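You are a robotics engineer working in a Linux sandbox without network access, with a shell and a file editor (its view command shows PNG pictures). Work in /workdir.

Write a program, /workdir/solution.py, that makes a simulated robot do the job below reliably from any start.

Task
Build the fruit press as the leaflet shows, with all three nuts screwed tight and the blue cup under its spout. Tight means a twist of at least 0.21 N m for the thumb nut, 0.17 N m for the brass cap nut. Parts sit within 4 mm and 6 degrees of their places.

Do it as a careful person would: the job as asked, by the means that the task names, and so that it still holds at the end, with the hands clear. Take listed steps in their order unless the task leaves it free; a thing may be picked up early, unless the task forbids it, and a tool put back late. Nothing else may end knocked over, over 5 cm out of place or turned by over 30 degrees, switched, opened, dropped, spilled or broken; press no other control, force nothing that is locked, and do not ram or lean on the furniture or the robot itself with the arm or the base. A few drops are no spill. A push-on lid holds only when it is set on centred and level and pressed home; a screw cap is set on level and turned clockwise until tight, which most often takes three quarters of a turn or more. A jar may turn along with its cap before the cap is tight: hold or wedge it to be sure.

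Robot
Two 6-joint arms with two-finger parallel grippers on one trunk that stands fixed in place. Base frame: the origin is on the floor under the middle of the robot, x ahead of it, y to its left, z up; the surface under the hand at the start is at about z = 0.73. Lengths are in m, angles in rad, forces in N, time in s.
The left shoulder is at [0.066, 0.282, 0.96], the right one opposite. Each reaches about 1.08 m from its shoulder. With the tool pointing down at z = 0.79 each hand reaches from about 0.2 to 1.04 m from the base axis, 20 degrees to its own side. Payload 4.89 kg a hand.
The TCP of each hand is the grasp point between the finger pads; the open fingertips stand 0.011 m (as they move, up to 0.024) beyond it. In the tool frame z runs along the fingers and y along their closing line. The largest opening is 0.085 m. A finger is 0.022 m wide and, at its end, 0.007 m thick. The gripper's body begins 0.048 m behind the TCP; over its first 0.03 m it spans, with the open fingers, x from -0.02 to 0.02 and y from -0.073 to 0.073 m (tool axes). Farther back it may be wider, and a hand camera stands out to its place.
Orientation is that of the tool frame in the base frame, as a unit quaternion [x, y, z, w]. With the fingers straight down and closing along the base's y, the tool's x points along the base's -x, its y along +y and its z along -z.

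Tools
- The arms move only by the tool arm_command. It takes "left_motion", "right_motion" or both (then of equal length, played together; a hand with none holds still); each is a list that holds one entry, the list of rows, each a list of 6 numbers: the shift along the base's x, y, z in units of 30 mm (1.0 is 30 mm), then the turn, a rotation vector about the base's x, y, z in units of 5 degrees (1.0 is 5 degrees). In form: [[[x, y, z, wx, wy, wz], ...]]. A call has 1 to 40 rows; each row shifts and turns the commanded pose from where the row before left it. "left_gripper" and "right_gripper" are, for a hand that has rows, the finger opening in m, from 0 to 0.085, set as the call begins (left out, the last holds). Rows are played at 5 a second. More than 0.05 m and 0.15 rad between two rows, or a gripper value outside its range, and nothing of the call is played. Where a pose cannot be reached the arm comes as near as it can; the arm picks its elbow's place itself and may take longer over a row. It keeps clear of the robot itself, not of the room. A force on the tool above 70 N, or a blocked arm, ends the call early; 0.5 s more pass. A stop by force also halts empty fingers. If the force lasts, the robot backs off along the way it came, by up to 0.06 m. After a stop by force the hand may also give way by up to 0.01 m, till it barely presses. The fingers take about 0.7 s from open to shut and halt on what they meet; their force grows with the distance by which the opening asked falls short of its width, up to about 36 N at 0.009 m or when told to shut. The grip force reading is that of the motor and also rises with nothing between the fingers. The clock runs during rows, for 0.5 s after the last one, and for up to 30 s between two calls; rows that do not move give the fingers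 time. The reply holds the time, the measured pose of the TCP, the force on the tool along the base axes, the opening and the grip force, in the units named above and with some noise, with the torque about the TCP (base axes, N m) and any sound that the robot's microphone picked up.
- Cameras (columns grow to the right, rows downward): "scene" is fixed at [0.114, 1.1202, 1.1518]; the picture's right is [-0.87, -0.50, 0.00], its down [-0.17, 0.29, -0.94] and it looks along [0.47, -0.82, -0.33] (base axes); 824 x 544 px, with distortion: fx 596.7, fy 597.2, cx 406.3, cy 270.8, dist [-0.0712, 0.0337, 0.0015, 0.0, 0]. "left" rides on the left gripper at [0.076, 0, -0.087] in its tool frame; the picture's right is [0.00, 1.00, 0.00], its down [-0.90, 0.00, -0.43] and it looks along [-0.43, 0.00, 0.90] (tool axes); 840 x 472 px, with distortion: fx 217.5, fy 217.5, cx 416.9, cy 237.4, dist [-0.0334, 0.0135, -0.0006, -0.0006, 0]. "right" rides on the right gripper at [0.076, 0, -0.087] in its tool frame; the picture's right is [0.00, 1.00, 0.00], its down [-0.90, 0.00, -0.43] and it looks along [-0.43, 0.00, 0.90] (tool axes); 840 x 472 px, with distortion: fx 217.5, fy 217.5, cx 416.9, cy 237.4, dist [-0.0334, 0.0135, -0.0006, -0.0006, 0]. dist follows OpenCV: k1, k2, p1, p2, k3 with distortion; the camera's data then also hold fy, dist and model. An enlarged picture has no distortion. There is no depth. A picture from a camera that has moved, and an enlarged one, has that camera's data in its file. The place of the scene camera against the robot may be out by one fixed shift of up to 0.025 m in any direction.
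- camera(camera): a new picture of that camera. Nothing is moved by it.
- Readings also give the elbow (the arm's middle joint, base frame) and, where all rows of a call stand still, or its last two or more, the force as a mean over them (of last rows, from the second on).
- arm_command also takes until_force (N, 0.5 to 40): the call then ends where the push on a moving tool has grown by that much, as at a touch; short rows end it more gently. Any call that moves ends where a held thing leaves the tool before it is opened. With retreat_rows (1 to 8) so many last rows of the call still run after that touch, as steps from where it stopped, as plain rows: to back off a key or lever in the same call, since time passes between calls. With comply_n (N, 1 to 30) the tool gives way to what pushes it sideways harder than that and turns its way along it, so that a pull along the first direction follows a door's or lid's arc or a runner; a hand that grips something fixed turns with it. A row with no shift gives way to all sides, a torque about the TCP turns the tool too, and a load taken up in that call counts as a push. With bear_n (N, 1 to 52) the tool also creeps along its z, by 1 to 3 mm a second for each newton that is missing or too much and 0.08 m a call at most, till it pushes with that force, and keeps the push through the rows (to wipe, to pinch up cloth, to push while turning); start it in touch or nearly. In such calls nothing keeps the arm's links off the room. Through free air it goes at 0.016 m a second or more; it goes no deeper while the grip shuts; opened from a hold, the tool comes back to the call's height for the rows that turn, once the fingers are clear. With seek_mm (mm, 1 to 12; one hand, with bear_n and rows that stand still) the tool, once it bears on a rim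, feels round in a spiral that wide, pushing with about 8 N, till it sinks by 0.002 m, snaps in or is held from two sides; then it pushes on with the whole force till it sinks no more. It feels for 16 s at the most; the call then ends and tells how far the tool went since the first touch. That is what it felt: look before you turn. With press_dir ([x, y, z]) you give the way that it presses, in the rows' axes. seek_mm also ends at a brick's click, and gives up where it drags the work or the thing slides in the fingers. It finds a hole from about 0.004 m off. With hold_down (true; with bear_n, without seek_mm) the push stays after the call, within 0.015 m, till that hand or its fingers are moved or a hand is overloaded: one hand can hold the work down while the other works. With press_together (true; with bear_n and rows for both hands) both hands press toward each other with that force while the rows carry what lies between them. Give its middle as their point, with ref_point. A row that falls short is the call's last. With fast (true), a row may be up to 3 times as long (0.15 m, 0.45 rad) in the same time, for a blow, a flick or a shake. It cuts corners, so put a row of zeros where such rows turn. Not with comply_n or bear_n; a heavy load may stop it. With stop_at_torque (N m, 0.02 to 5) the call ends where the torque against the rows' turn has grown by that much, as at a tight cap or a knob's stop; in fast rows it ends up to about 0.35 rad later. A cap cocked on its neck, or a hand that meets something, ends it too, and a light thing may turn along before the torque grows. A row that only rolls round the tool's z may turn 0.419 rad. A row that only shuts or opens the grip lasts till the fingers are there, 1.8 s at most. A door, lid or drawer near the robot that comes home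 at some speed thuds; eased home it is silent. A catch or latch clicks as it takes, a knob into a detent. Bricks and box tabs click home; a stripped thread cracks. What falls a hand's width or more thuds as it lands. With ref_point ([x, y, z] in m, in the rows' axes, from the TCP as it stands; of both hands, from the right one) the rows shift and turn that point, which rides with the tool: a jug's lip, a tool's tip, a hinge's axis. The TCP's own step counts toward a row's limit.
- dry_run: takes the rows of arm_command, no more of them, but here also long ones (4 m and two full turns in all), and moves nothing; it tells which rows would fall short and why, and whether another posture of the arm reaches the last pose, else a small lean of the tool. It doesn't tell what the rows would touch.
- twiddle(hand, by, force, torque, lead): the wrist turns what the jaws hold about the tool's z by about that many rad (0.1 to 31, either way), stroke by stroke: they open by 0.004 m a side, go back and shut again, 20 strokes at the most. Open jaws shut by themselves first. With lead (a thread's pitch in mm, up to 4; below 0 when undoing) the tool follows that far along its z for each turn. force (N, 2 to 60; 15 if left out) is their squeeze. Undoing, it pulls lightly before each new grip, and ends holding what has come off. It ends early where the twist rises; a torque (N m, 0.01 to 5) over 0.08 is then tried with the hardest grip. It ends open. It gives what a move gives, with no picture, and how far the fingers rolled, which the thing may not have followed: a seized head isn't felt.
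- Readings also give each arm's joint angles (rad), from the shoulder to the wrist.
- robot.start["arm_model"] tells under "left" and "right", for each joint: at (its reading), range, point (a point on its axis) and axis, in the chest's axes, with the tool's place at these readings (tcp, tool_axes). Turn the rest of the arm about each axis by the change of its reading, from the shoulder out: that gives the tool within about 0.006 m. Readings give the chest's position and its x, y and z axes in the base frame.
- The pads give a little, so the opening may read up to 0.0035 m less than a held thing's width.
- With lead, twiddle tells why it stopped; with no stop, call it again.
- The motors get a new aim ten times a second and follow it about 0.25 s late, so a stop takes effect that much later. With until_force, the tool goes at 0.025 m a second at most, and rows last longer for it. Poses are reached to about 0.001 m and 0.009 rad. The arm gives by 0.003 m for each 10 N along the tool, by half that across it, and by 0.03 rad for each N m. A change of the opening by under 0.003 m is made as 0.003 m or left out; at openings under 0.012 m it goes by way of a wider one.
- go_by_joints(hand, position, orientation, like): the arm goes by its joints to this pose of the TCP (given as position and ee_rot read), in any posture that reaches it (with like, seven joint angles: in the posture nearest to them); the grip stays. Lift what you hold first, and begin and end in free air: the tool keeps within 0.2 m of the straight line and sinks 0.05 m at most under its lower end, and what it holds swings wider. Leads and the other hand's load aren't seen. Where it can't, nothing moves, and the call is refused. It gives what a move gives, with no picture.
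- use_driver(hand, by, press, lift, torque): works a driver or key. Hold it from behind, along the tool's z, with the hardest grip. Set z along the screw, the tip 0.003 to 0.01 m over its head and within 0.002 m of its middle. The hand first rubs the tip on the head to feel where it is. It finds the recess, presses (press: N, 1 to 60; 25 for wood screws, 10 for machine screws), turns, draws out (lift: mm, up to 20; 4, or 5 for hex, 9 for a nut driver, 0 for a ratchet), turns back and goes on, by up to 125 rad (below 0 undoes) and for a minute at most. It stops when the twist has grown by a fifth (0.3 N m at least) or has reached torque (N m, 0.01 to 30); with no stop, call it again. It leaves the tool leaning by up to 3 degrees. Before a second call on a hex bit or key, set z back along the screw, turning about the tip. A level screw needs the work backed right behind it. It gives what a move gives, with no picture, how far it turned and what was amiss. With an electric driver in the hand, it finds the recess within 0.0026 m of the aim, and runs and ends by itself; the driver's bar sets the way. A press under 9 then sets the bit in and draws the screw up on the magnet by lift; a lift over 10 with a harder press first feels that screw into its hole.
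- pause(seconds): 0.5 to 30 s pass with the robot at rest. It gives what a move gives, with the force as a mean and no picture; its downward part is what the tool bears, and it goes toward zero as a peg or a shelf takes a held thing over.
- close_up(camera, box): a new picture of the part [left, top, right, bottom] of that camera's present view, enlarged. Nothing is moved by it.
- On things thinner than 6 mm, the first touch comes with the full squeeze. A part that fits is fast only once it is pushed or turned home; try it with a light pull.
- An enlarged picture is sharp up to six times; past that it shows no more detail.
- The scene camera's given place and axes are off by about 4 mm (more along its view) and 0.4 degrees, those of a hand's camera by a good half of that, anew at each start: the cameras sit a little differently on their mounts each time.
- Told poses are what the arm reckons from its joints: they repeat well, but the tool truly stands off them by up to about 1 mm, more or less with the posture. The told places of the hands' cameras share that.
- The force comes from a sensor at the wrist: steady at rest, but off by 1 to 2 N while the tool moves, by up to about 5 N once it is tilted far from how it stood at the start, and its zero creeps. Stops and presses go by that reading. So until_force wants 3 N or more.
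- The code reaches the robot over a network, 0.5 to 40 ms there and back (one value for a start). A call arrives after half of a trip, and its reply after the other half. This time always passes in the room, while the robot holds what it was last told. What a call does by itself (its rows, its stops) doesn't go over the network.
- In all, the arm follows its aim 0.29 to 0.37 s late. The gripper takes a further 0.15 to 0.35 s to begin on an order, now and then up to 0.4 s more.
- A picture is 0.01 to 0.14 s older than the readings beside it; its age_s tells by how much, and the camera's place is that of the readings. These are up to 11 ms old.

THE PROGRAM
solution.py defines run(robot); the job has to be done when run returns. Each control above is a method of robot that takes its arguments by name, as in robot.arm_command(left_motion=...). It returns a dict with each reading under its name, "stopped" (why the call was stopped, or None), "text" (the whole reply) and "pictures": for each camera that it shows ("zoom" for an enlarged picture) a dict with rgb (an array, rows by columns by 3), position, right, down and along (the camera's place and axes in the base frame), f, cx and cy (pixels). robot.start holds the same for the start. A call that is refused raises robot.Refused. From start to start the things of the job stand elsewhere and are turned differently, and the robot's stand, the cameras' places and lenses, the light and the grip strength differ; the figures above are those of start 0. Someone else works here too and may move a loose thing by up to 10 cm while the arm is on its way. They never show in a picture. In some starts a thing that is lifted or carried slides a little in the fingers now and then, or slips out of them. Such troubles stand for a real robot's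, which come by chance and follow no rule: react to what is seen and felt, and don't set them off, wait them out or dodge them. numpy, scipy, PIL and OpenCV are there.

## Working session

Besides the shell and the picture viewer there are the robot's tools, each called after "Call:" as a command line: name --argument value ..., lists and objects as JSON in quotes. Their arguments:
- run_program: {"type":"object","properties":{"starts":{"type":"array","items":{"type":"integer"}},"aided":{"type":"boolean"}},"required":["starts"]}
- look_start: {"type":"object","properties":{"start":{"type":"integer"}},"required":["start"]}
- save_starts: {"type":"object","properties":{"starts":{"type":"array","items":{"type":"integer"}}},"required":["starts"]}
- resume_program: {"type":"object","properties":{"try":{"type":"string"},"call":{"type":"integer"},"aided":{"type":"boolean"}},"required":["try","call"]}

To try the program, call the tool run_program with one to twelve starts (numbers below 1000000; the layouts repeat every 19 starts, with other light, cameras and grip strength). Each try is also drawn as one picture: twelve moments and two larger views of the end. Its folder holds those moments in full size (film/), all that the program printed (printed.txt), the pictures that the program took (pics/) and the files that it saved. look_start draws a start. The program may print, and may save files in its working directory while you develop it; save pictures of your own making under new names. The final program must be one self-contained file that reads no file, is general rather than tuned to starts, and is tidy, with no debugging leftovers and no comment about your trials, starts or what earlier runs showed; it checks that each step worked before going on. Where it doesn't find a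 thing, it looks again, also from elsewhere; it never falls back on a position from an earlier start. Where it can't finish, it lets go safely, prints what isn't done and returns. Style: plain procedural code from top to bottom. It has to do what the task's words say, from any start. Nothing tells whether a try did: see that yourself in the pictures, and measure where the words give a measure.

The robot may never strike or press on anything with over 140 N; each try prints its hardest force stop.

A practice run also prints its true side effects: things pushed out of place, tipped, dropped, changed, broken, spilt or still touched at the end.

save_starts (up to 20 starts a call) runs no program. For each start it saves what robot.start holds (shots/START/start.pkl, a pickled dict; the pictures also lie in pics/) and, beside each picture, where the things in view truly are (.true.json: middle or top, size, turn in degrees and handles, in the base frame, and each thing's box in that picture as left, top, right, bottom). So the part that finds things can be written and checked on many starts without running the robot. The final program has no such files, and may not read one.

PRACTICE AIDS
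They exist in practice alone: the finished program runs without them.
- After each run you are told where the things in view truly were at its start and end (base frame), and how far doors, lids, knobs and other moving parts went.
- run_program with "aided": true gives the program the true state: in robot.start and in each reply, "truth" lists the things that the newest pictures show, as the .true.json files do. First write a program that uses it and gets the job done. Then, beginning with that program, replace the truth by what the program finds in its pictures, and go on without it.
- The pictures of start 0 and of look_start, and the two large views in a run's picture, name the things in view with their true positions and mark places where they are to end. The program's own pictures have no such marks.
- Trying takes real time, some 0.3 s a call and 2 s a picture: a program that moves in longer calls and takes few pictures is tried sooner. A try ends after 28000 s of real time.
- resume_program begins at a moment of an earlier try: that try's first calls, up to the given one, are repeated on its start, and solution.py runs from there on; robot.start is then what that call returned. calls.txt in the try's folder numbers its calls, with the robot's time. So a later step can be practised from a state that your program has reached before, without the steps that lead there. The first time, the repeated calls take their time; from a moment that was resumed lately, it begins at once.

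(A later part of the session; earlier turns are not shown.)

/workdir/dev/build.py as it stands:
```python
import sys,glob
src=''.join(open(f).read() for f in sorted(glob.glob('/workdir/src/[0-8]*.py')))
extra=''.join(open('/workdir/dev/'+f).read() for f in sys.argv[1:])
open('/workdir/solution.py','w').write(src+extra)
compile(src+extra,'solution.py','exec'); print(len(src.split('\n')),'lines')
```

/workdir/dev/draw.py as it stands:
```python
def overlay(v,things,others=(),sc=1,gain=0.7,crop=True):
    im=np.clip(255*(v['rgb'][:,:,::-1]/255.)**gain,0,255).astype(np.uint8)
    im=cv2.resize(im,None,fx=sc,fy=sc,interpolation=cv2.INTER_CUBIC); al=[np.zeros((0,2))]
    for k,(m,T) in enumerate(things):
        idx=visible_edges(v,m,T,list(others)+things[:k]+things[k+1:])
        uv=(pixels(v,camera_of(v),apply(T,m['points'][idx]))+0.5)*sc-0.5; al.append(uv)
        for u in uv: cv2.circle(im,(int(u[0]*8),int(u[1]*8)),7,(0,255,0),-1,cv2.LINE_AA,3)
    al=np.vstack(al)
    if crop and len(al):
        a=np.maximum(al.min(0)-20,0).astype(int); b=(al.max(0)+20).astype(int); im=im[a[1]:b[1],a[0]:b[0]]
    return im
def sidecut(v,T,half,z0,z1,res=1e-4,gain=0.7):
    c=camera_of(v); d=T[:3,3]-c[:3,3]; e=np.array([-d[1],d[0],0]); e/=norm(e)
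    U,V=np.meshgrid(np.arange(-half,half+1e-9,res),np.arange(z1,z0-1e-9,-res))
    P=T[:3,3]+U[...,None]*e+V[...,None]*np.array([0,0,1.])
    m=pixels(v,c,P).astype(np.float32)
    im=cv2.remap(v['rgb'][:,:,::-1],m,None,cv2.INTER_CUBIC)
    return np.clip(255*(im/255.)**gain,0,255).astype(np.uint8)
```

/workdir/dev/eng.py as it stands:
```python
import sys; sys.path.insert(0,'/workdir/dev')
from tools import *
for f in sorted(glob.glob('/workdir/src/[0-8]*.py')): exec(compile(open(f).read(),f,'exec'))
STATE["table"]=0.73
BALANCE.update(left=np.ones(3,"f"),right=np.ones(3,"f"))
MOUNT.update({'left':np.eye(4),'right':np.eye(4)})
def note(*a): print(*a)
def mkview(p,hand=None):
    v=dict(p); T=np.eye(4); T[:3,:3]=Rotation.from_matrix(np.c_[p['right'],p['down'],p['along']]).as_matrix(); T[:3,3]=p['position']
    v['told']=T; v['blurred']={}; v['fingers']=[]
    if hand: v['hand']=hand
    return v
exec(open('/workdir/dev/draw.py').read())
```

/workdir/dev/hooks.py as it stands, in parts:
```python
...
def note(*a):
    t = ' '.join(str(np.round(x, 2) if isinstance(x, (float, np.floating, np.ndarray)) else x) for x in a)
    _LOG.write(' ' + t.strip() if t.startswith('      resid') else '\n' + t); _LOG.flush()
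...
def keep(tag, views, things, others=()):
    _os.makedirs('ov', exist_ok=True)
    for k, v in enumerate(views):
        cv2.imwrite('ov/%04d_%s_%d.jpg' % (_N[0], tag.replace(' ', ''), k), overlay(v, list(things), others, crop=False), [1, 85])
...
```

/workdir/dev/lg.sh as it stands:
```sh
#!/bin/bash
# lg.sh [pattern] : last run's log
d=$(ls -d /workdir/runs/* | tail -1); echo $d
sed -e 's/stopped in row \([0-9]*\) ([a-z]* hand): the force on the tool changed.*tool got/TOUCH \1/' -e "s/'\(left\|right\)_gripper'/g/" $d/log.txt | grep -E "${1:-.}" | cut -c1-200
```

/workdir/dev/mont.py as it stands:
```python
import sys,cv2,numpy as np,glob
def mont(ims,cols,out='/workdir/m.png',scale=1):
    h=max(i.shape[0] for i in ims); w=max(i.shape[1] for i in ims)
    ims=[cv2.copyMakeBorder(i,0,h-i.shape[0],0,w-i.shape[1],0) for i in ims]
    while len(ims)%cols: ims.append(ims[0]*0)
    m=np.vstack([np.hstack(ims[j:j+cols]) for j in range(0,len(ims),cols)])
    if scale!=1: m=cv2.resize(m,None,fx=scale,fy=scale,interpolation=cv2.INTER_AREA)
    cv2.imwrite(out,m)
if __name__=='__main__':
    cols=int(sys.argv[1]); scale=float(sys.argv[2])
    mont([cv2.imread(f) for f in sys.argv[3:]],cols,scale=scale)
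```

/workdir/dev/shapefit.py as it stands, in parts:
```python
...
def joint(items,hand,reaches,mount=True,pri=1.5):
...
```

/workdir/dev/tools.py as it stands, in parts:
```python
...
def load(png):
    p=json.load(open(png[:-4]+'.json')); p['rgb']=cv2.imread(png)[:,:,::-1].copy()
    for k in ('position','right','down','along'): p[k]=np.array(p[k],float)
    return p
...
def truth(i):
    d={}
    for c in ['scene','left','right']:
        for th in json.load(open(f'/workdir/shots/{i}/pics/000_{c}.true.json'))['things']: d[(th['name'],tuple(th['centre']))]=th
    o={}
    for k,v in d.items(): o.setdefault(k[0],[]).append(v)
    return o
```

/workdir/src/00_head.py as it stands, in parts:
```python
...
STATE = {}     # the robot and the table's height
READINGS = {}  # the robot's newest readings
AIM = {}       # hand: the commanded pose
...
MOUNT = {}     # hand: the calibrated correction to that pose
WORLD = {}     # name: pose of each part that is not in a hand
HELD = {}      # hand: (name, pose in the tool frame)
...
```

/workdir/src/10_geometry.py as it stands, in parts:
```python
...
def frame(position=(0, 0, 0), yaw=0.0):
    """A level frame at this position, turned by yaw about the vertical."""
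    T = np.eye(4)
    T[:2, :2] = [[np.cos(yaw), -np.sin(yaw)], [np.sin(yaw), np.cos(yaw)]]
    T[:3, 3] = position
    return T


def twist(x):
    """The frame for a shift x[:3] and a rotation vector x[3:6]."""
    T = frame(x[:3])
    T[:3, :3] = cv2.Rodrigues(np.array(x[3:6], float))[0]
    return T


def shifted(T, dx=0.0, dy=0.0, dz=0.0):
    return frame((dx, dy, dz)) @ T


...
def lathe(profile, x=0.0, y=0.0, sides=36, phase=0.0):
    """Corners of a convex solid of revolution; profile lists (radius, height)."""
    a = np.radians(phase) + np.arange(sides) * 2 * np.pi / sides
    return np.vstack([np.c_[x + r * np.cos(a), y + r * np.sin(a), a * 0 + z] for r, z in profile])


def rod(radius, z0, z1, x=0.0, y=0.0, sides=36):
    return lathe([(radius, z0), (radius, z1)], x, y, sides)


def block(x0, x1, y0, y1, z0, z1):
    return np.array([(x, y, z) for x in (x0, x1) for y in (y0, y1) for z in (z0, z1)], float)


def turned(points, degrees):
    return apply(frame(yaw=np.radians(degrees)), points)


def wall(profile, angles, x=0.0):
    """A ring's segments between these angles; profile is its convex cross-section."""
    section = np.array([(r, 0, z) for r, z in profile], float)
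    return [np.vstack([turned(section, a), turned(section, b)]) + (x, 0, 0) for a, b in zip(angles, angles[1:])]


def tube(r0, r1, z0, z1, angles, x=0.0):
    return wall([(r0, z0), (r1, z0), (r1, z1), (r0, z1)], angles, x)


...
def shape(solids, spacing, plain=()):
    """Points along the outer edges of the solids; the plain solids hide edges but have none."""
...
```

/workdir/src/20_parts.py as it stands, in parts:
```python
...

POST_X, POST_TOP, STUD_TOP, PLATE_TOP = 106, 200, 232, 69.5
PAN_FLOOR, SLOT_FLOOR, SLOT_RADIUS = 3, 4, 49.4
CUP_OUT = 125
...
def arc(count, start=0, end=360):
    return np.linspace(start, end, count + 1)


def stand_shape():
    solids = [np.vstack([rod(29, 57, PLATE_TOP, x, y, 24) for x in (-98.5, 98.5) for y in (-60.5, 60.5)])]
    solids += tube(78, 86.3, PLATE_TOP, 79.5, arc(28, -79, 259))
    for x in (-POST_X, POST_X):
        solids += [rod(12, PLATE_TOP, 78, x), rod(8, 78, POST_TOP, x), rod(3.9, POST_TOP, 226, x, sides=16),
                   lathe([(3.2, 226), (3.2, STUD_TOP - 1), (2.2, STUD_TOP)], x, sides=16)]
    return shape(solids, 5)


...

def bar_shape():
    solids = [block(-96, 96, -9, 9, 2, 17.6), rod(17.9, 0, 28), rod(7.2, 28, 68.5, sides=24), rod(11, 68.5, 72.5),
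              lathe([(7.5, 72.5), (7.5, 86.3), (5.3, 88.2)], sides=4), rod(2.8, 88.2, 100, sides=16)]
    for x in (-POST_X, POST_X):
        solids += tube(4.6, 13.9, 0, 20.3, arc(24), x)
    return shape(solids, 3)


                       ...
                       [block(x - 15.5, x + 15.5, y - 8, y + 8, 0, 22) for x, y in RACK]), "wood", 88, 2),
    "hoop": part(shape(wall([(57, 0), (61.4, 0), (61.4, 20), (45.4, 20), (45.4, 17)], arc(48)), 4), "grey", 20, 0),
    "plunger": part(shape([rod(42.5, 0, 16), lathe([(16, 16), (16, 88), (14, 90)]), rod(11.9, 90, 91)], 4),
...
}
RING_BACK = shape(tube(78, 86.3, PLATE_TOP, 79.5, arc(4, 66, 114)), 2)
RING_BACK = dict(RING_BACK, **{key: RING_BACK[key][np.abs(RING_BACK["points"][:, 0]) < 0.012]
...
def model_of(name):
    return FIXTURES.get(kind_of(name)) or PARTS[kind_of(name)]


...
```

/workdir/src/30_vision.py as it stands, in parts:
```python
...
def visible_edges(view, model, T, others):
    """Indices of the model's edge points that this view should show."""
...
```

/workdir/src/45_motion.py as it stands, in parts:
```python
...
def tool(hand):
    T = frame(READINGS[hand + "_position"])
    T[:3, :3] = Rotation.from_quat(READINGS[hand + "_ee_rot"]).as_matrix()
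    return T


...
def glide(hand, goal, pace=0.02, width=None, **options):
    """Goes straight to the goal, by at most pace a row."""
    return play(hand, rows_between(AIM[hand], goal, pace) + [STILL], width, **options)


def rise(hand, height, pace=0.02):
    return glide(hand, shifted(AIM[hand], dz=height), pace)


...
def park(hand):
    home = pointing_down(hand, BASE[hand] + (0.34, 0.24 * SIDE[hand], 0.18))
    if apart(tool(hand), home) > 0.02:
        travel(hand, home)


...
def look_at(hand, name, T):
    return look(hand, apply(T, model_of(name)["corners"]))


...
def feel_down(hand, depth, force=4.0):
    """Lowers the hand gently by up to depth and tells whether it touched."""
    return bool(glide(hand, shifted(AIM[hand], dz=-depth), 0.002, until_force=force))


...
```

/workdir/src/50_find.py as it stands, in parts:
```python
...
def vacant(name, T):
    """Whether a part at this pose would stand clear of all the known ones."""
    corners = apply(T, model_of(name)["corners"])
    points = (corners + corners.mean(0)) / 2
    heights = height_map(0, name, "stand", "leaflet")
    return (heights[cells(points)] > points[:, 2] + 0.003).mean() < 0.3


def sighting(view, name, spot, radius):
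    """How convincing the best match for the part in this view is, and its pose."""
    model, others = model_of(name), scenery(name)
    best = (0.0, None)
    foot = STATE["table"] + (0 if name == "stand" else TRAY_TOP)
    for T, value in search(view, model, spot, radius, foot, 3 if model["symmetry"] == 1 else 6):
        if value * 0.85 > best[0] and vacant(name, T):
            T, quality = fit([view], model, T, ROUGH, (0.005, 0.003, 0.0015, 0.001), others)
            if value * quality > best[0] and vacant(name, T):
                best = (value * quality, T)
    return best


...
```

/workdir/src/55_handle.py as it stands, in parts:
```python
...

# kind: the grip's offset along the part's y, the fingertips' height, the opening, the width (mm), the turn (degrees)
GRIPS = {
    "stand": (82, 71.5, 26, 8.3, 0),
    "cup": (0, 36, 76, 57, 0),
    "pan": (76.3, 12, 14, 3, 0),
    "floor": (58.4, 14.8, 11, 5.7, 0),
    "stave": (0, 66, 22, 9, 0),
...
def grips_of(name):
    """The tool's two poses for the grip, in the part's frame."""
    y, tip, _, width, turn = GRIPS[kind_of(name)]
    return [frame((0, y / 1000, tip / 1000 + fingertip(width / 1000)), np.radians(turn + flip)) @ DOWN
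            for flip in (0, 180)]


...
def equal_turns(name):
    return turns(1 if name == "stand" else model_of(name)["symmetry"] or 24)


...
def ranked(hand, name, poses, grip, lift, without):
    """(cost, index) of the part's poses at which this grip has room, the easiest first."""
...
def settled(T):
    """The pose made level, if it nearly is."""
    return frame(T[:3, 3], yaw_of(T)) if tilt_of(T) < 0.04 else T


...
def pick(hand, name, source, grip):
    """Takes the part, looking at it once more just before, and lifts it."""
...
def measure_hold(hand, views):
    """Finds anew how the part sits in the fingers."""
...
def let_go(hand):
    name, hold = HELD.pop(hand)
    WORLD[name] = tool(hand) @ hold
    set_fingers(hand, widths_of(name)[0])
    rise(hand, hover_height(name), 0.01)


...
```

Call:
resume_program --try "012_start17" --call 40

```text
start 17: the program ran to its end; ended at 235 s after 82 calls; force stops 0; side effects: none; picture: runs/013_start17/film.png
truly, at the start (base frame, m): fruit press stand middle [0.53, 0.25, 0.846], turned -92.0 degrees; tasting cup middle [0.406, 0.487, 0.762], turned -6.0 degrees; juice pan middle [0.606, 0.657, 0.746], turned -86.0 degrees; basket floor middle [0.435, 0.663, 0.745], turned -86.0 degrees; wooden stave middle [0.42, 0.047, 0.779], turned -90.0 degrees; wooden stave middle [0.42, -0.009, 0.779], turned -90.0 degrees; wooden stave middle [0.42, -0.065, 0.779], turned -90.0 degrees; wooden stave middle [0.42, -0.121, 0.779], turned -90.0 degrees; wooden stave middle [0.42, -0.177, 0.779], turned -90.0 degrees; wooden stave middle [0.49, 0.047, 0.779], turned -90.0 degrees; wooden stave middle [0.49, -0.009, 0.779], turned -90.0 degrees; wooden stave middle [0.49, -0.065, 0.779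], turned -90.0 degrees; wooden stave middle [0.49, -0.121, 0.779], turned -90.0 degrees; wooden stave middle [0.49, -0.177, 0.779], turned -90.0 degrees; basket hoop middle [0.521, 0.494, 0.745], turned -86.0 degrees; press plunger middle [0.664, 0.498, 0.78], turned -86.0 degrees
truly, at the end (base frame, m): fruit press stand middle [0.53, 0.25, 0.846], turned -92.0 degrees; tasting cup middle [0.406, 0.487, 0.762], turned -7.0 degrees; juice pan middle [0.606, 0.657, 0.746], turned -86.0 degrees; basket floor middle [0.435, 0.663, 0.745], turned -86.0 degrees; wooden stave middle [0.42, 0.047, 0.779], turned -90.0 degrees; wooden stave middle [0.42, -0.009, 0.779], turned -90.0 degrees; wooden stave middle [0.42, -0.065, 0.779], turned -90.0 degrees; wooden stave middle [0.42, -0.121, 0.779], turned -90.0 degrees; wooden stave middle [0.42, -0.177, 0.779], turned -90.0 degrees; wooden stave middle [0.49, 0.047, 0.779], turned -90.0 degrees; wooden stave middle [0.49, -0.009, 0.779], turned -90.0 degrees; wooden stave middle [0.49, -0.065, 0.779], turned -90.0 degrees; wooden stave middle [0.49, -0.121, 0.779], turned -90.0 degrees; wooden stave middle [0.49, -0.177, 0.779], turned -90.0 degrees; basket hoop middle [0.521, 0.494, 0.745], turned -86.0 degrees; press plunger middle [0.664, 0.498, 0.78], turned -86.0 degrees
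```

```bash
cd /workdir; dev/lg.sh '^(TOUCH|skip|the)'; python - <<'E'
import pickle,sys; sys.path.insert(0,'dev')
from mont import mont
D=pickle.load(open('dev/S17.pkl','rb'))['D']
print([(k,v['name']) for k,v in enumerate(D) if v['name'][-1]!='+'])
mont([D[k]['rgb'][:,:,::-1] for k in (1,2,5,6,17,18,21,23)],2)
E
```

```text
/workdir/runs/013_start17
skip floor 0.3
skip floor 1.2
skip hoop 0.3
skip hoop 1.2
TOUCH pan (0, 0) 3.39
TOUCH pan (0, 76) 21.39
TOUCH pan (0, -105) 9.69
TOUCH floor (0, 0) 20.49
TOUCH floor (0, 57) 20.29
TOUCH hoop (0, 0) -1.01
TOUCH hoop (53, 0) 19.29
TOUCH plunger (0, 0) 90.49
TOUCH cup (0, 27) 53.19
[(0, 'pan'), (4, 'pan'), (8, 'pan'), (12, 'pan'), (16, 'pan'), (20, 'pan'), (24, 'floor'), (27, 'floor'), (30, 'floor'), (33, 'floor'), (36, 'hoop'), (37, 'hoop'), (38, 'hoop'), (39, 'hoop')]
```

View /workdir/m.png

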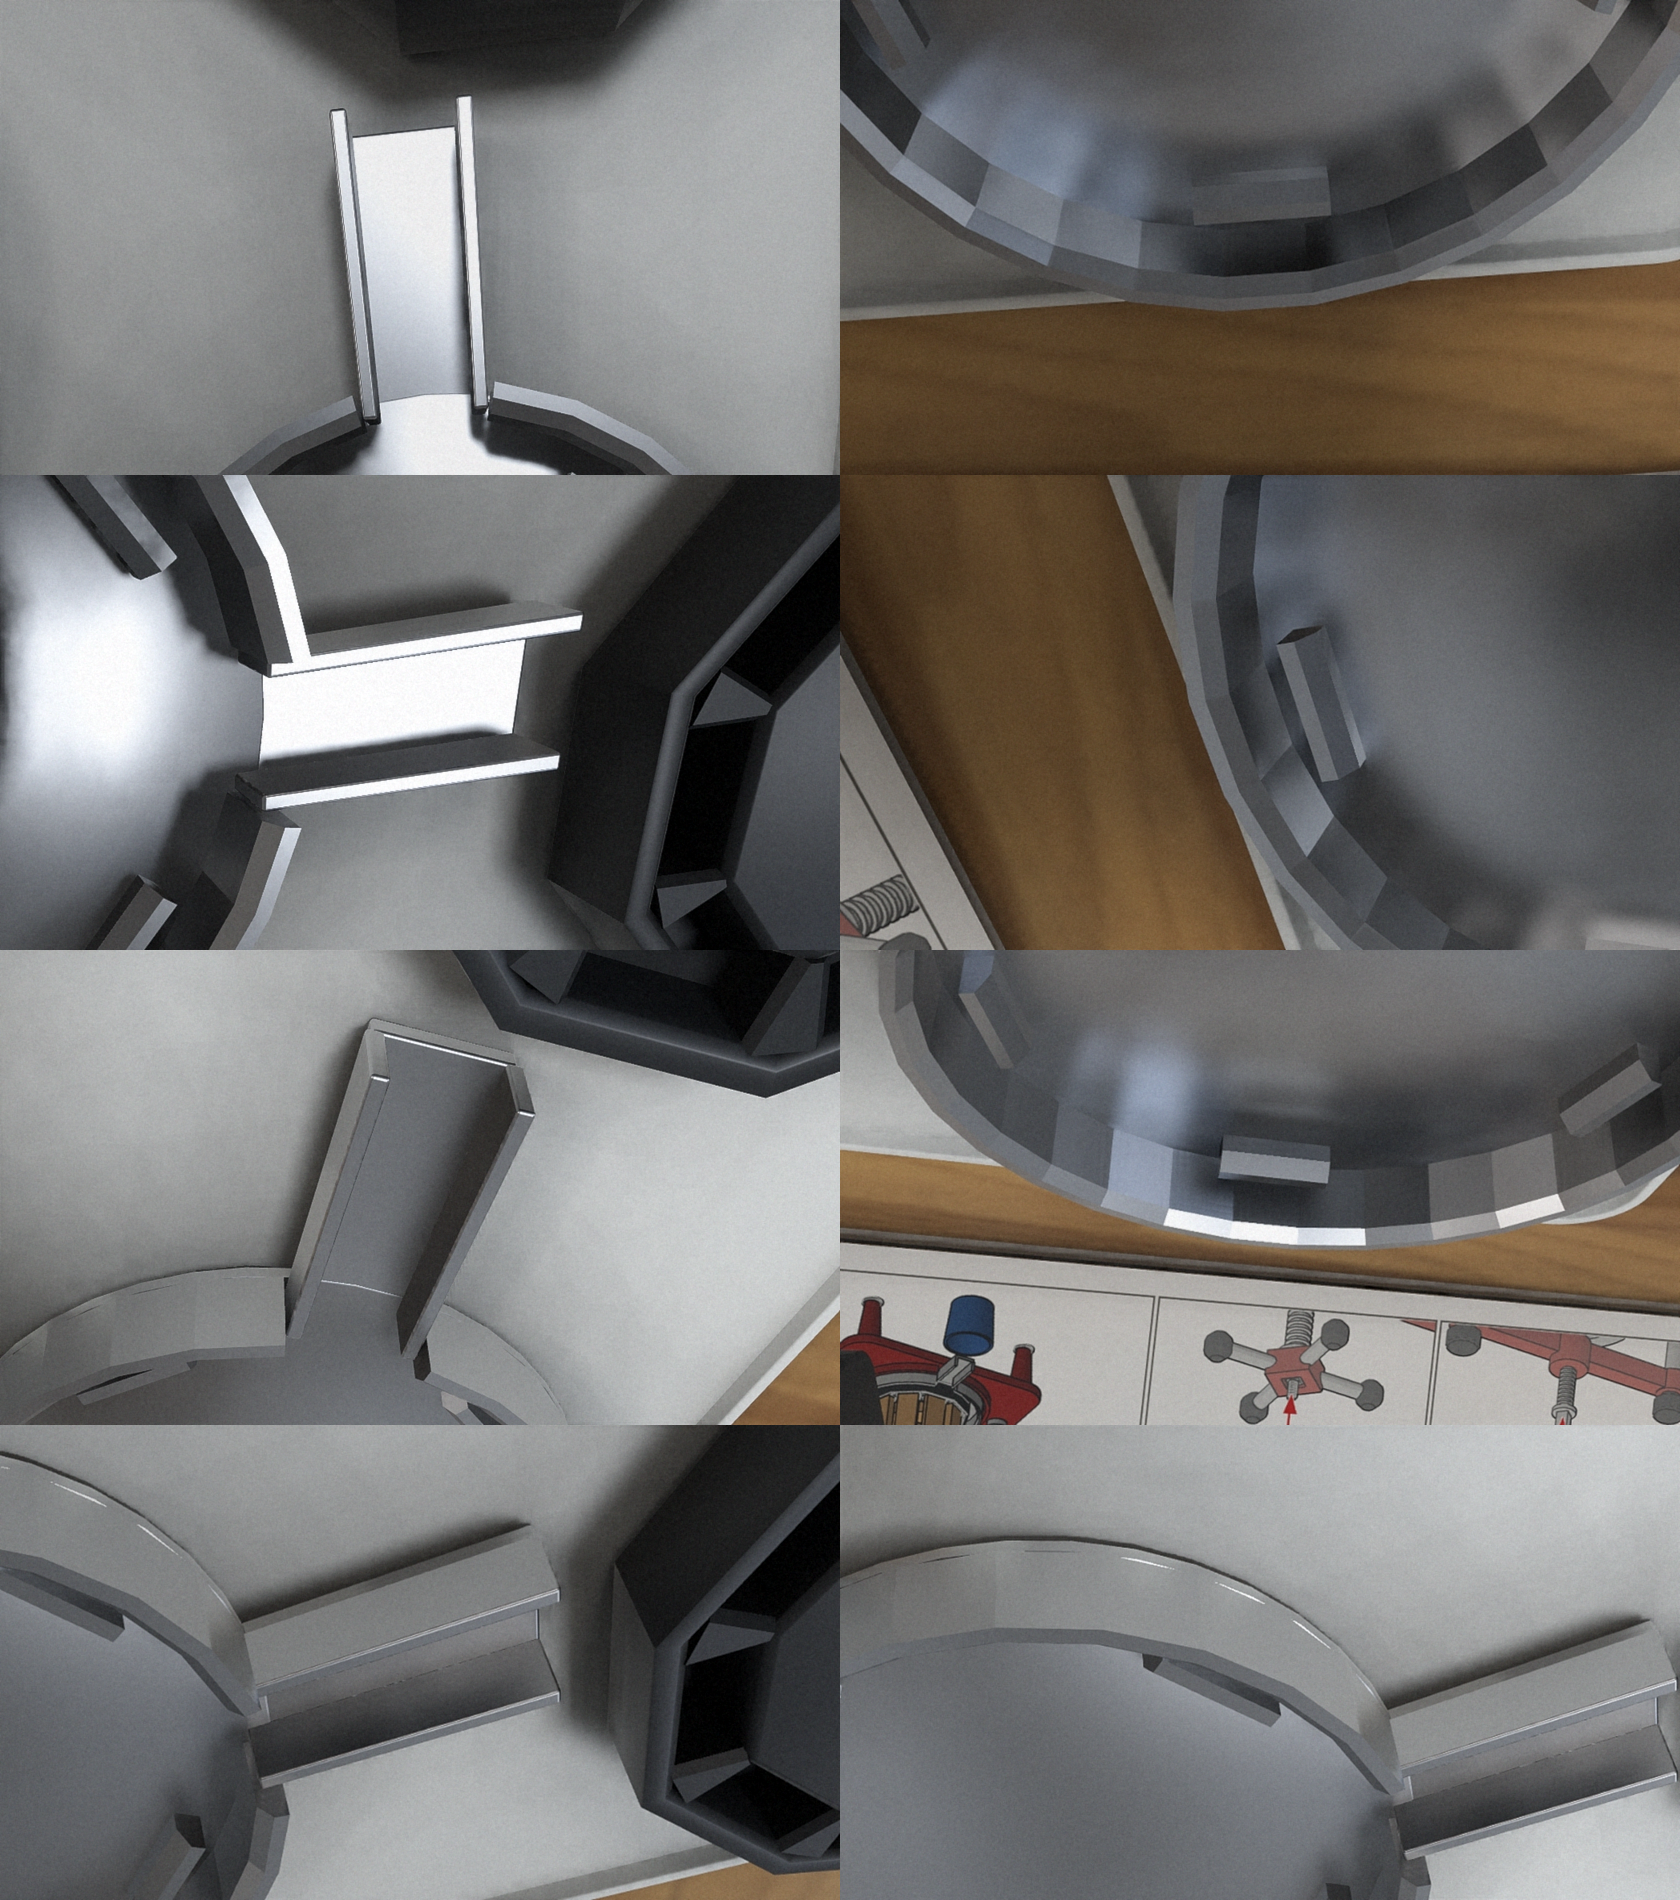

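```bash
cd /workdir/dev; cat > fit2.py <<'E'
from shapefit import *
S=pickle.load(open('S17.pkl','rb')); D=S['D']; MOUNT.update(S['MOUNT'])
def V(n): return [d for d in D if d['name'].rstrip('+')==n]
A=lambda n,a=0,b=360:np.linspace(a,b,n+1)
def prism(prof,w): return np.array([(x,y,z) for x in(-w,w) for y,z in prof])
def pan(p):
    s=wall([(p['ri'],0),(p['ro'],0),(p['ro'],22),(p['rt'],22),(p['ri'],p['zc'])],A(28,-90+p['g'],270-p['g']))
    for sx in(-1,1): s.append(np.array([(sx*x,-y,z) for x in(p['w0'],p['w1']) for y in(p['root'],p['tip']) for z in(0,p['s1'])]))
    for k in range(5): s.append(turned(prism([(p['l0'],4),(p['l1'],4),(p['l1'],p['lh']),(p['lt'],p['lh']),(p['l0'],p['lc'])],p['lw']),72*k))
    return s,[rod(73,0,4),block(-9,9,-119,-70,0,4)]
def floor(p):
    k=1/np.cos(np.pi/10)
    s=wall([(p['a2']*k,0),(p['ao']*k,0),(p['ao']*k,21),(p['a1']*k,21),(p['a2']*k,p['z2'])],A(10))
    s+=[lathe([(p['ai']*k,0),(p['ai']*k,p['zi']),(p['at']*k,21)],sides=10)]
    dv=[turned(np.array([(x,y*s_,z) for x,y in((47,0.8),(57,4)) for s_ in(-1,1) for z in(0,19)]),a) for a in range(0,360,36)]
    return s,[lathe([(57*k,0),(57*k,4)],sides=10)]+dv
def hoop(p): return wall([(p['ro']-2,0),(p['ro'],0),(p['ro'],20),(p['ri'],20),(p['ri'],p['zi'])],A(48)),[]
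def it(fn,par,T,views,sp,fixed=(),yaw=1): return dict(fn=fn,par=par,free=[k for k in par if k not in fixed],T=T,views=views,spacing=sp,yaw=yaw)
r=np.radians
items=[it(pan,dict(ri=73,ro=78,rt=75.7,zc=18,g=9.5,w0=9,w1=11.6,root=72,tip=120,s1=18,lw=10.5,l0=60.5,l1=66,lt=63.5,lc=8,lh=12),frame((0.6266,0.6585,0.735),r(-86)),V('pan'),3),
 it(floor,dict(ao=60,a1=58,a2=54.3,z2=16,ai=44.7,zi=17,at=42.5),frame((0.4347,0.6633,0.735),r(22.2)),V('floor'),3),
 it(hoop,dict(ri=45.4,ro=61.4,zi=17),frame((0.5213,0.494,0.735)),V('hoop'),3,yaw=0)]
joint(items,'left',(0.003,0.002,0.002,0.001,0.001,0.0007,0.0005,0.0005))
pickle.dump([(i['T'],i['par']) for i in items]+[MOUNT['left']],open('F2.pkl','wb'))
o=lambda k,j:overlay(D[k],[(items[j]['m'],items[j]['T'])],crop=False)
mont([o(4,0),o(5,0),o(18,0),o(25,1),o(28,1),o(37,2)],2)
E
python fit2.py
```

```text
mount [-1.74 -0.35  3.57] [ 6.13 -2.17 -0.53]
pan [0.6266 0.6585 0.735 ] -85.47 {'ri': 72.57, 'ro': 77.59, 'rt': 74.98, 'zc': 19.01, 'g': 9.92, 'w0': 9.6, 'w1': 12.24, 'root': 73.01, 'tip': 119.27, 's1': 15.81, 'lw': 11.99, 'l0': 60.47, 'l1': 65.81, 'lt': 62.87, 'lc': 7.95, 'lh': 12.2} [0.64, 0.67, 0.53, 0.65, 0.65, 0.8, 0.62, 0.74, 0.62, 0.74, 0.41, 0.72, 0.65, 0.8, 0.51, 0.82, 0.59, 0.64, 0.63, 0.56, 0.56, 0.65, 0.62, 0.64]
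floor [0.4346 0.6636 0.735 ] 22.61 {'ao': 59.46, 'a1': 56.22, 'a2': 54.76, 'z2': 19.61, 'ai': 43.56, 'zi': 21.8, 'at': 43.55} [0.58, 0.58, 0.68, 0.6, 0.78, 0.59, 0.6, 0.62, 0.67, 0.62, 0.64, 0.57]
hoop [0.5213 0.4938 0.735 ] -0.0 {'ri': 45.52, 'ro': 61.11, 'zi': 15.69} [0.7, 0.62, 0.7, 0.68]
```

View /workdir/m.png

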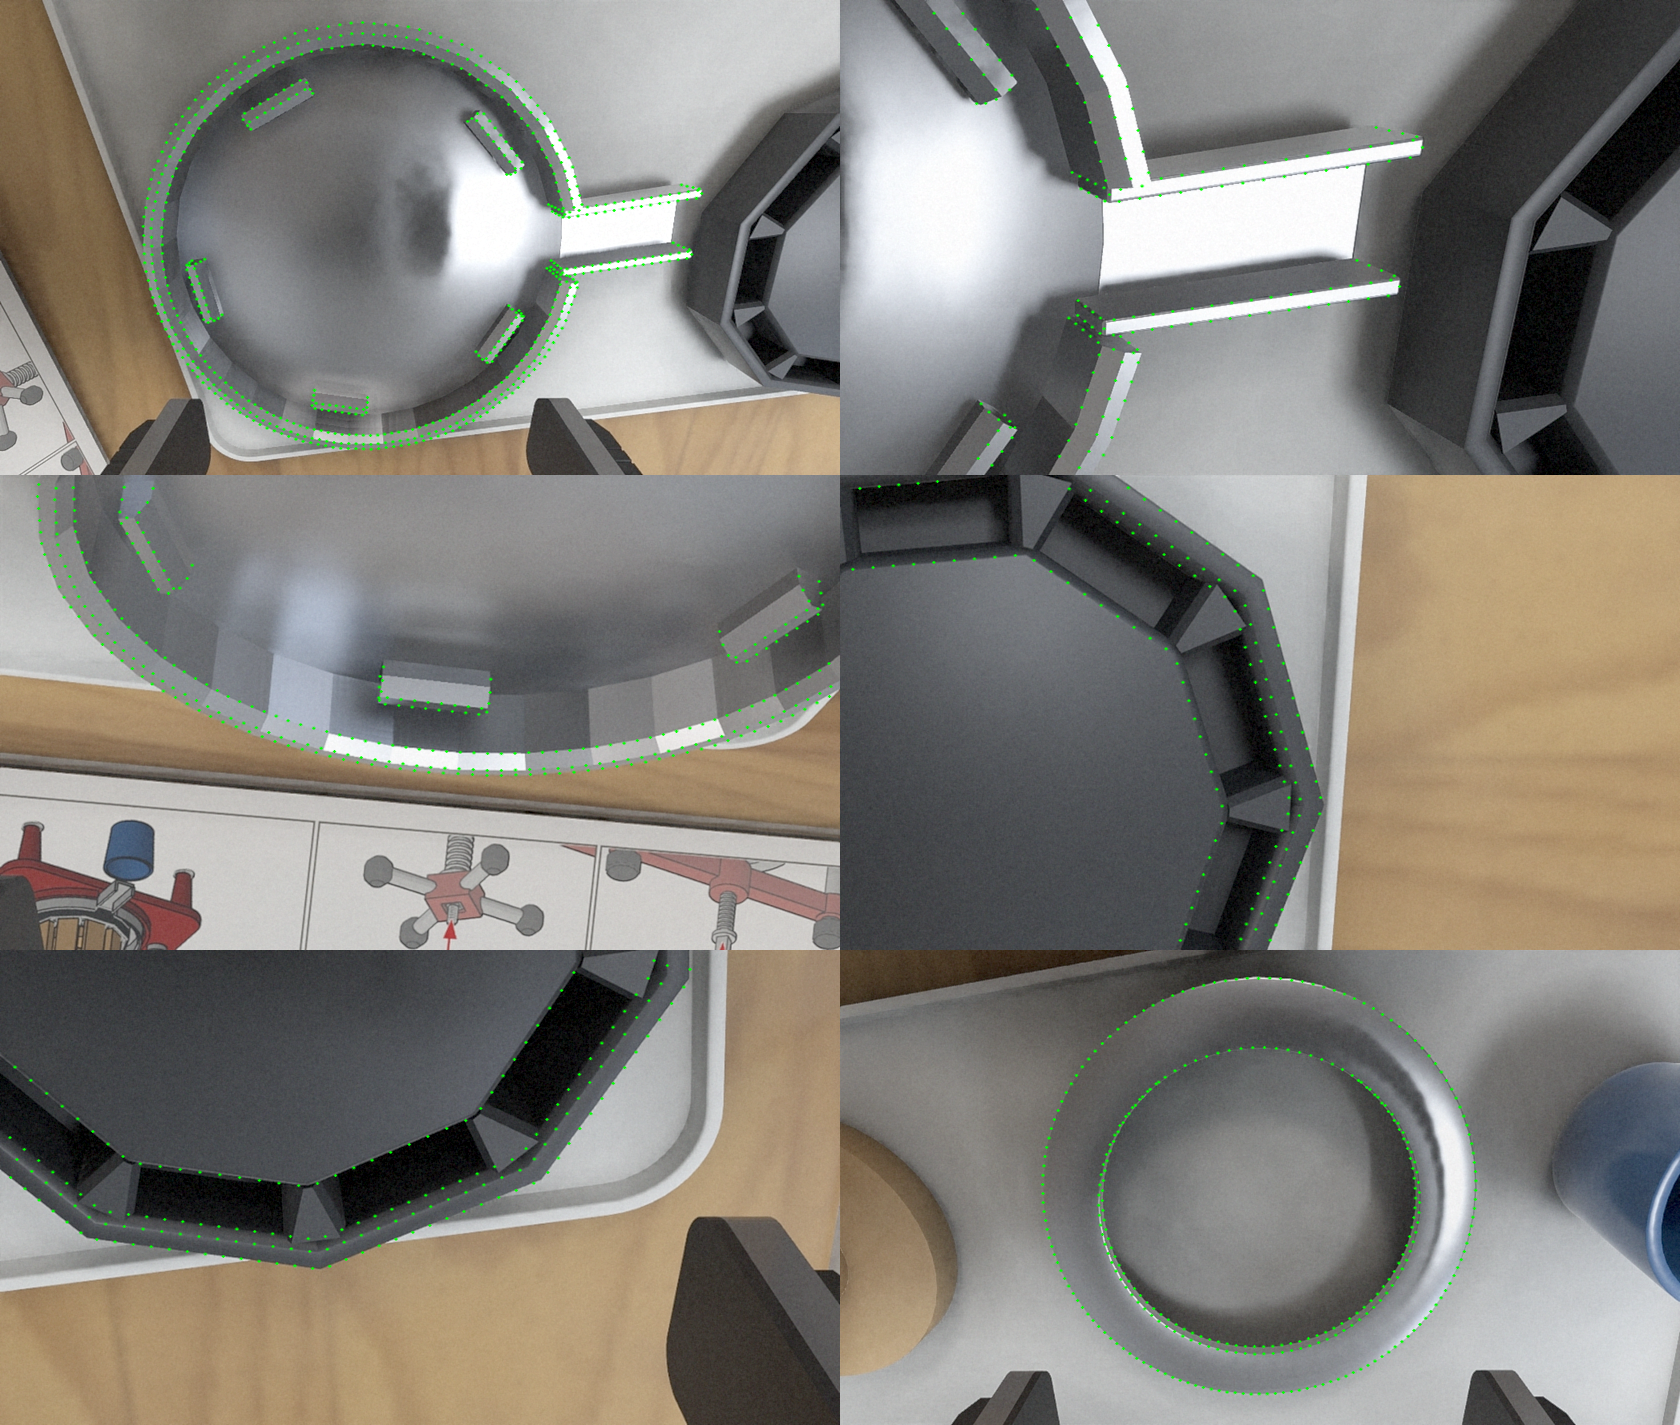

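```bash
cd /workdir/dev; cat > fit3.py <<'E'
exec(open('fit2.py').read().split("r=np.radians")[0])
t=truth(17); print({k:v[0]['size'] for k,v in t.items()})
r=np.radians
C=[mkview(load(f),'left') for f in sorted(glob.glob('/workdir/runs/012_start17/pics/0*_zoom.png'))[:11]]
O=[mkview(d) for d in pickle.load(open('D17.pkl','rb'))]
def VO(*n): return [d for d in O if d['name'] in n and d['hand']=='left']
def stand(p):
    plate=np.vstack([rod(p['cr'],p['z0'],p['z1'],sx*(p['hx']-p['cr']),sy*(p['hy']-p['cr']),24) for sx in(-1,1) for sy in(-1,1)])
    s=[plate]+wall([(p['ri'],p['z1']),(p['ro'],p['z1']),(p['ro'],p['zr']),(p['rt'],p['zr']),(p['ri'],p['zr']-3)],A(28,-90+p['gap'],270-p['gap']))
    for sx in(-1,1):
        x=sx*p['px']; s+=[rod(p['rc'],p['z1'],p['zc'],x),rod(p['rp'],p['zc'],p['zp'],x),rod(p['rs'],p['zp'],p['zs'],x,sides=16),lathe([(p['rq'],p['zs']),(p['rq'],p['zt']-1),(p['rq']-1,p['zt'])],x,sides=16)]
    return s,[]
def pan(p):
    s=wall([(p['ri'],0),(p['ro'],0),(p['ro'],p['h']),(p['rt'],p['h']),(p['ri'],p['zc'])],A(28,-90+p['g'],270-p['g']))
    for sx in(-1,1): s.append(np.array([(sx*x,-y,z) for x in(p['w0'],p['w1']) for y in(p['root'],p['tip']) for z in(0,p['s1'])]))
    for k in range(5): s.append(turned(prism([(p['l0'],4),(p['l1'],4),(p['l1'],p['lh']),(p['lt'],p['lh']),(p['l0'],p['lc'])],p['lw']),72*k))
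    return s,[rod(73,0,4),block(-9,9,-119,-70,0,4)]
def floor(p):
    k=1/np.cos(np.pi/10)
    s=wall([(54.5*k,0),(p['ao']*k,0),(p['ao']*k,p['h']),(p['a1']*k,p['h']),(54.5*k,p['h']-3)],A(10))
    s+=[lathe([(p['ai']*k,0),(p['ai']*k,p['hi'])],sides=10)]
    return s,[lathe([(57*k,0),(57*k,4)],sides=10)]
def hoop(p): return wall([(p['ro']-2,0),(p['ro'],0),(p['ro'],p['h']),(p['ri'],p['h']),(p['ri'],p['zi'])],A(48)),[]
items=[it(stand,dict(cr=29,z0=57,z1=70,hx=127.5,hy=89.5,ri=78.5,rt=81,ro=86.3,zr=80,gap=11,px=106,rc=12,zc=78,rp=8,zp=200,rs=3.9,zs=226,rq=3.2,zt=232),frame((0.5301,0.2505,0.73),r(-91.55)),C+VO('stand','post'),5,('zt',)),
 it(pan,dict(h=22,ri=73,ro=78,rt=75.4,zc=19,g=9.9,w0=9.6,w1=12.2,root=73,tip=120,s1=16,lw=12,l0=60.5,l1=66,lt=63,lc=8,lh=12),frame((0.6266,0.6585,0.735),r(-85.5)),V('pan')+VO('pan'),3),
 it(floor,dict(ao=59.8,a1=56.5,h=21,ai=43.8,hi=21),frame((0.4347,0.6635,0.735),r(22.6)),V('floor')+VO('floor'),3),
 it(hoop,dict(ri=45.6,ro=61.4,zi=16,h=20),frame((0.5213,0.494,0.735)),V('hoop')+VO('hoop'),3,yaw=0)]
joint(items,'left',(0.002,0.002,0.001,0.001,0.0007,0.0005,0.0005))
E
python fit3.py | sed 's/} \[.*/}/'
```

```text
{'fruit press stand': [0.256, 0.18, 0.232], 'tasting cup': [0.058, 0.058, 0.054], 'juice pan': [0.156, 0.198, 0.022], 'basket floor': [0.126, 0.12, 0.021], 'wooden stave': [0.024, 0.009, 0.088], 'basket hoop': [0.123, 0.123, 0.02], 'press plunger': [0.085, 0.085, 0.091]}
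mount [-1.88 -0.53  2.76] [ 4.24 -1.69  1.38]
stand [0.53   0.2506 0.73  ] -91.57 {'cr': 29.26, 'z0': 59.65, 'z1': 69.17, 'hx': 127.57, 'hy': 89.6, 'ri': 78.8, 'rt': 81.21, 'ro': 86.17, 'zr': 80.0, 'gap': 10.84, 'px': 105.97, 'rc': 11.98, 'zc': 77.64, 'rp': 7.94, 'zp': 199.8, 'rs': 3.91, 'zs': 226.56, 'rq': 3.23}
pan [0.6265 0.6585 0.735 ] -85.55 {'h': 22.5, 'ri': 72.78, 'ro': 77.75, 'rt': 75.14, 'zc': 19.3, 'g': 9.91, 'w0': 9.59, 'w1': 12.28, 'root': 73.21, 'tip': 119.58, 's1': 16.05, 'lw': 12.02, 'l0': 60.63, 'l1': 66.01, 'lt': 63.03, 'lc': 8.01, 'lh': 12.47}
floor [0.4345 0.6636 0.735 ] 22.49 {'ao': 59.76, 'a1': 56.45, 'h': 20.98, 'ai': 43.72, 'hi': 21.98}
hoop [0.5212 0.4938 0.735 ] -0.0 {'ri': 45.5, 'ro': 61.34, 'zi': 16.44, 'h': 20.12}
```

```bash
cd /workdir; grep -E "#6[5-9]" runs/012_start17/log.txt | cut -c1-110; python - <<'E'
s=open('src/20_parts.py').read()
s=s.replace("232, 69.5","232, 70").replace("PAN_FLOOR, SLOT_FLOOR, SLOT_RADIUS = 3, 4, 49.4","PAN_FLOOR, SLOT_FLOOR, SLOT_RADIUS = 4, 4, 49.5")
a=s.index("def stand_shape"); b=s.index("def bar_shape")
s=s[:a]+'''def ring_wall(angles):
    return wall([(78.8, PLATE_TOP), (86.2, PLATE_TOP), (86.2, 80), (81.2, 80), (78.8, 77)], angles)


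def stand_shape():
    solids = [np.vstack([rod(29.3, 59.6, PLATE_TOP - 0.7, x, y, 24) for x in (-98.3, 98.3) for y in (-60.3, 60.3)])]
    solids += ring_wall(arc(28, -79.2, 259.2))
    for x in (-POST_X, POST_X):
        solids += [rod(12, PLATE_TOP, 77.7, x), rod(8, 77.7, POST_TOP, x), rod(3.9, POST_TOP, 226.5, x, sides=16),
                   lathe([(3.2, 226.5), (3.2, STUD_TOP - 1), (2.2, STUD_TOP)], x, sides=16)]
    return shape(solids, 5)


def pan_shape():
    solids = wall([(72.8, 0), (77.8, 0), (77.8, 22.3), (75.2, 22.3), (72.8, 19.2)], arc(28, -80.1, 260.1))
    solids += [block(x - 1.35, x + 1.35, -119.6, -73.2, 0, 16) for x in (-10.95, 10.95)]
    lug = [(x, y, z) for x in (-12, 12) for y, z in ((60.6, PAN_FLOOR), (66, PAN_FLOOR), (66, 12.3), (63, 12.3), (60.6, 8))]
    solids += [turned(lug, 72 * k) for k in range(5)]
    return shape(solids, 4, [rod(72.5, 0, PAN_FLOOR), block(-9.6, 9.6, -119.6, -70, 0, PAN_FLOOR)])


def floor_shape():
    k = 1 / np.cos(np.pi / 10)
    solids = wall([(54.5 * k, 0), (59.8 * k, 0), (59.8 * k, 21), (56.5 * k, 21), (54.5 * k, 18)], arc(10))
    solids.append(lathe([(43.7 * k, 0), (43.7 * k, 21.5)], sides=10))
    return shape(solids, 4, [lathe([(57 * k, 0), (57 * k, SLOT_FLOOR)], sides=10)])


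'''+s[b:]
s=s.replace("shape(tube(78, 86.3, PLATE_TOP, 79.5, arc(4, 66, 114)), 2)","shape(ring_wall(arc(4, 66, 114)), 2)")
s=s.replace("(45.4, 20), (45.4, 17)]","(45.5, 20), (45.5, 16.5)]")
open('src/20_parts.py','w').write(s)
s=open('src/50_find.py').read()
s=s.replace('''            if value * quality > best[0] and vacant(name, T):
                best = (value * quality, T)
''','''            shown = len(visible_edges(view, model, T, others)) / (len(visible_edges(view, model, T, ())) + 1e-6)
            if value * quality * shown > best[0] and vacant(name, T):
                best = (value * quality * shown, T)
''')
open('src/50_find.py','w').write(s)
s=open('src/55_handle.py').read()
s=s.replace('''# kind: the grip's offset along the part's y, the fingertips' height, the opening, the width (mm), the turn (degrees)''','''# kind: the grip's offset along the part's y, the fingertips' height, the opening, the width (mm), the turn (degrees)''')
s=s.replace('"pan": (76.3, 12, 14, 3, 0)','"pan": (-103, 2, 38, 24.6, 90)')
open('src/55_handle.py','w').write(s)
E
cat > dev/x_grip.py <<'E'

_RECORDS = ('AIM', 'BASE', 'LENS', 'BALANCE', 'CAMERA', 'MOUNT', 'WORLD', 'HELD')
def run(robot):
    d = _pk.load(open('/workdir/runs/012_start17/state00.pkl', 'rb'))
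    for n in _RECORDS: globals()[n].update(d[n])
    STATE.update(d['STATE'], robot=robot); READINGS.update(robot.start); STATE['table']=0.7302
    MOUNT['left']=twist([-1.88e-3,-.53e-3,2.76e-3,4.24e-3,-1.69e-3,1.38e-3])
    park('right'); h='left'
    WORLD['pan']=frame((0.6266,0.6585,0.735),np.radians(-85.5))
    for name,g,extra in (('pan',(-103,2,38,24.6,90),0),('pan',(75.4,5.5,16,5.7,0),36),('floor',(58.4,14.8,11,5.5,0),0),('hoop',(52.7,8,30,17.3,0),0)):
      try:
        GRIPS[name]=g
        grips=[frame(yaw=np.radians(extra))@G for G in grips_of(name)]
        sources=[WORLD[name]@t for t in equal_turns(name)]
        c,k,j=min((c,k,j) for j,G in enumerate(grips) for c,k in ranked(h,name,sources,G,0.05,()))
        note('==',name,g,c)
        pick(h,name,sources[k],grips[j]); A=AIM[h].copy()
        for i in range(3):
            v=look_at(h,name,tool(h)@HELD[h][1]); measure_hold(h,[v]); keep('hold'+name,[v],[(model_of(name),tool(h)@HELD[h][1])])
            if i<2:
                rise(h,0.09,0.035); glide(h,shifted(A,-0.08,0,0.09)@frame(yaw=0.6),0.048); glide(h,shifted(A,0,0,0.09),0.048); glide(h,A,0.035)
        glide(h,shifted(sources[k],dz=0.008)@inv(HELD[h][1])); feel_down(h,0.014); let_go(h); WORLD[name]=settled(WORLD[name])
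      except Exception: note(_tb.format_exc()); HELD.clear()
E
python dev/build.py hooks.py x_grip.py
```

```text
    #65 137s arm l n=5 {'until_force': 6} [0.7028, 0.6628, 0.7718] F [-0.1, 0.0, 0.5] w 0.0135 0.0  resid [0.1
    #66 138s arm l n=2 {'left_gripper': 0.0} [0.7027, 0.6628, 0.7717] F [-0.5, 0.0, 0.2] w 0.0057 27.9  resid 
    #68 140s arm l n=5  [0.7025, 0.6626, 0.8019] F [-0.2, 0.0, -3.5] w 0.0063 28.7  resid [-0.2 -0.4 0.1 | 0.0
    #69 142s arm l n=26  [0.6803, 0.5657, 0.8904] F [-0.1, 0.1, -0.2] w 0.0 23.5 stopped in row 7 (left hand):
1119 lines
```

Call:
resume_program --try "012_start17" --call 40

```text
start 17: the program ran to its end; ended at 230 s after 98 calls; force stops 0; side effects: none; picture: runs/014_start17/film.png
truly, at the start (base frame, m): fruit press stand middle [0.53, 0.25, 0.846], turned -92.0 degrees; tasting cup middle [0.406, 0.487, 0.762], turned -6.0 degrees; juice pan middle [0.606, 0.657, 0.746], turned -86.0 degrees; basket floor middle [0.435, 0.663, 0.745], turned -86.0 degrees; wooden stave middle [0.42, 0.047, 0.779], turned -90.0 degrees; wooden stave middle [0.42, -0.009, 0.779], turned -90.0 degrees; wooden stave middle [0.42, -0.065, 0.779], turned -90.0 degrees; wooden stave middle [0.42, -0.121, 0.779], turned -90.0 degrees; wooden stave middle [0.42, -0.177, 0.779], turned -90.0 degrees; wooden stave middle [0.49, 0.047, 0.779], turned -90.0 degrees; wooden stave middle [0.49, -0.009, 0.779], turned -90.0 degrees; wooden stave middle [0.49, -0.065, 0.779], turned -90.0 degrees; wooden stave middle [0.49, -0.121, 0.779], turned -90.0 degrees; wooden stave middle [0.49, -0.177, 0.779], turned -90.0 degrees; basket hoop middle [0.521, 0.494, 0.745], turned -86.0 degrees; press plunger middle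 [0.664, 0.498, 0.78], turned -86.0 degrees
truly, at the end (base frame, m): fruit press stand middle [0.53, 0.25, 0.846], turned -92.0 degrees; tasting cup middle [0.406, 0.487, 0.762], turned -6.0 degrees; juice pan middle [0.606, 0.657, 0.746], turned -86.0 degrees; basket floor middle [0.44, 0.658, 0.745], turned -88.0 degrees; wooden stave middle [0.49, -0.177, 0.779], turned -90.0 degrees; basket hoop middle [0.522, 0.495, 0.745], turned -82.0 degrees; press plunger middle [0.664, 0.498, 0.78], turned -86.0 degrees; press beam middle [0.685, -0.065, 0.784], turned -90.0 degrees; cross handle middle [0.585, 0.02, 0.743], turned -90.0 degrees; thumb nut middle [0.533, -0.163, 0.745], turned 91.0 degrees; brass cap nut middle [0.6, -0.125, 0.745], turned -2.0 degrees; fruit press parts tray middle [0.545, 0.584, 0.734], turned -86.0 degrees; fruit press leaflet middle [0.872, 0.621, 0.863], turned -85.0 degrees
```

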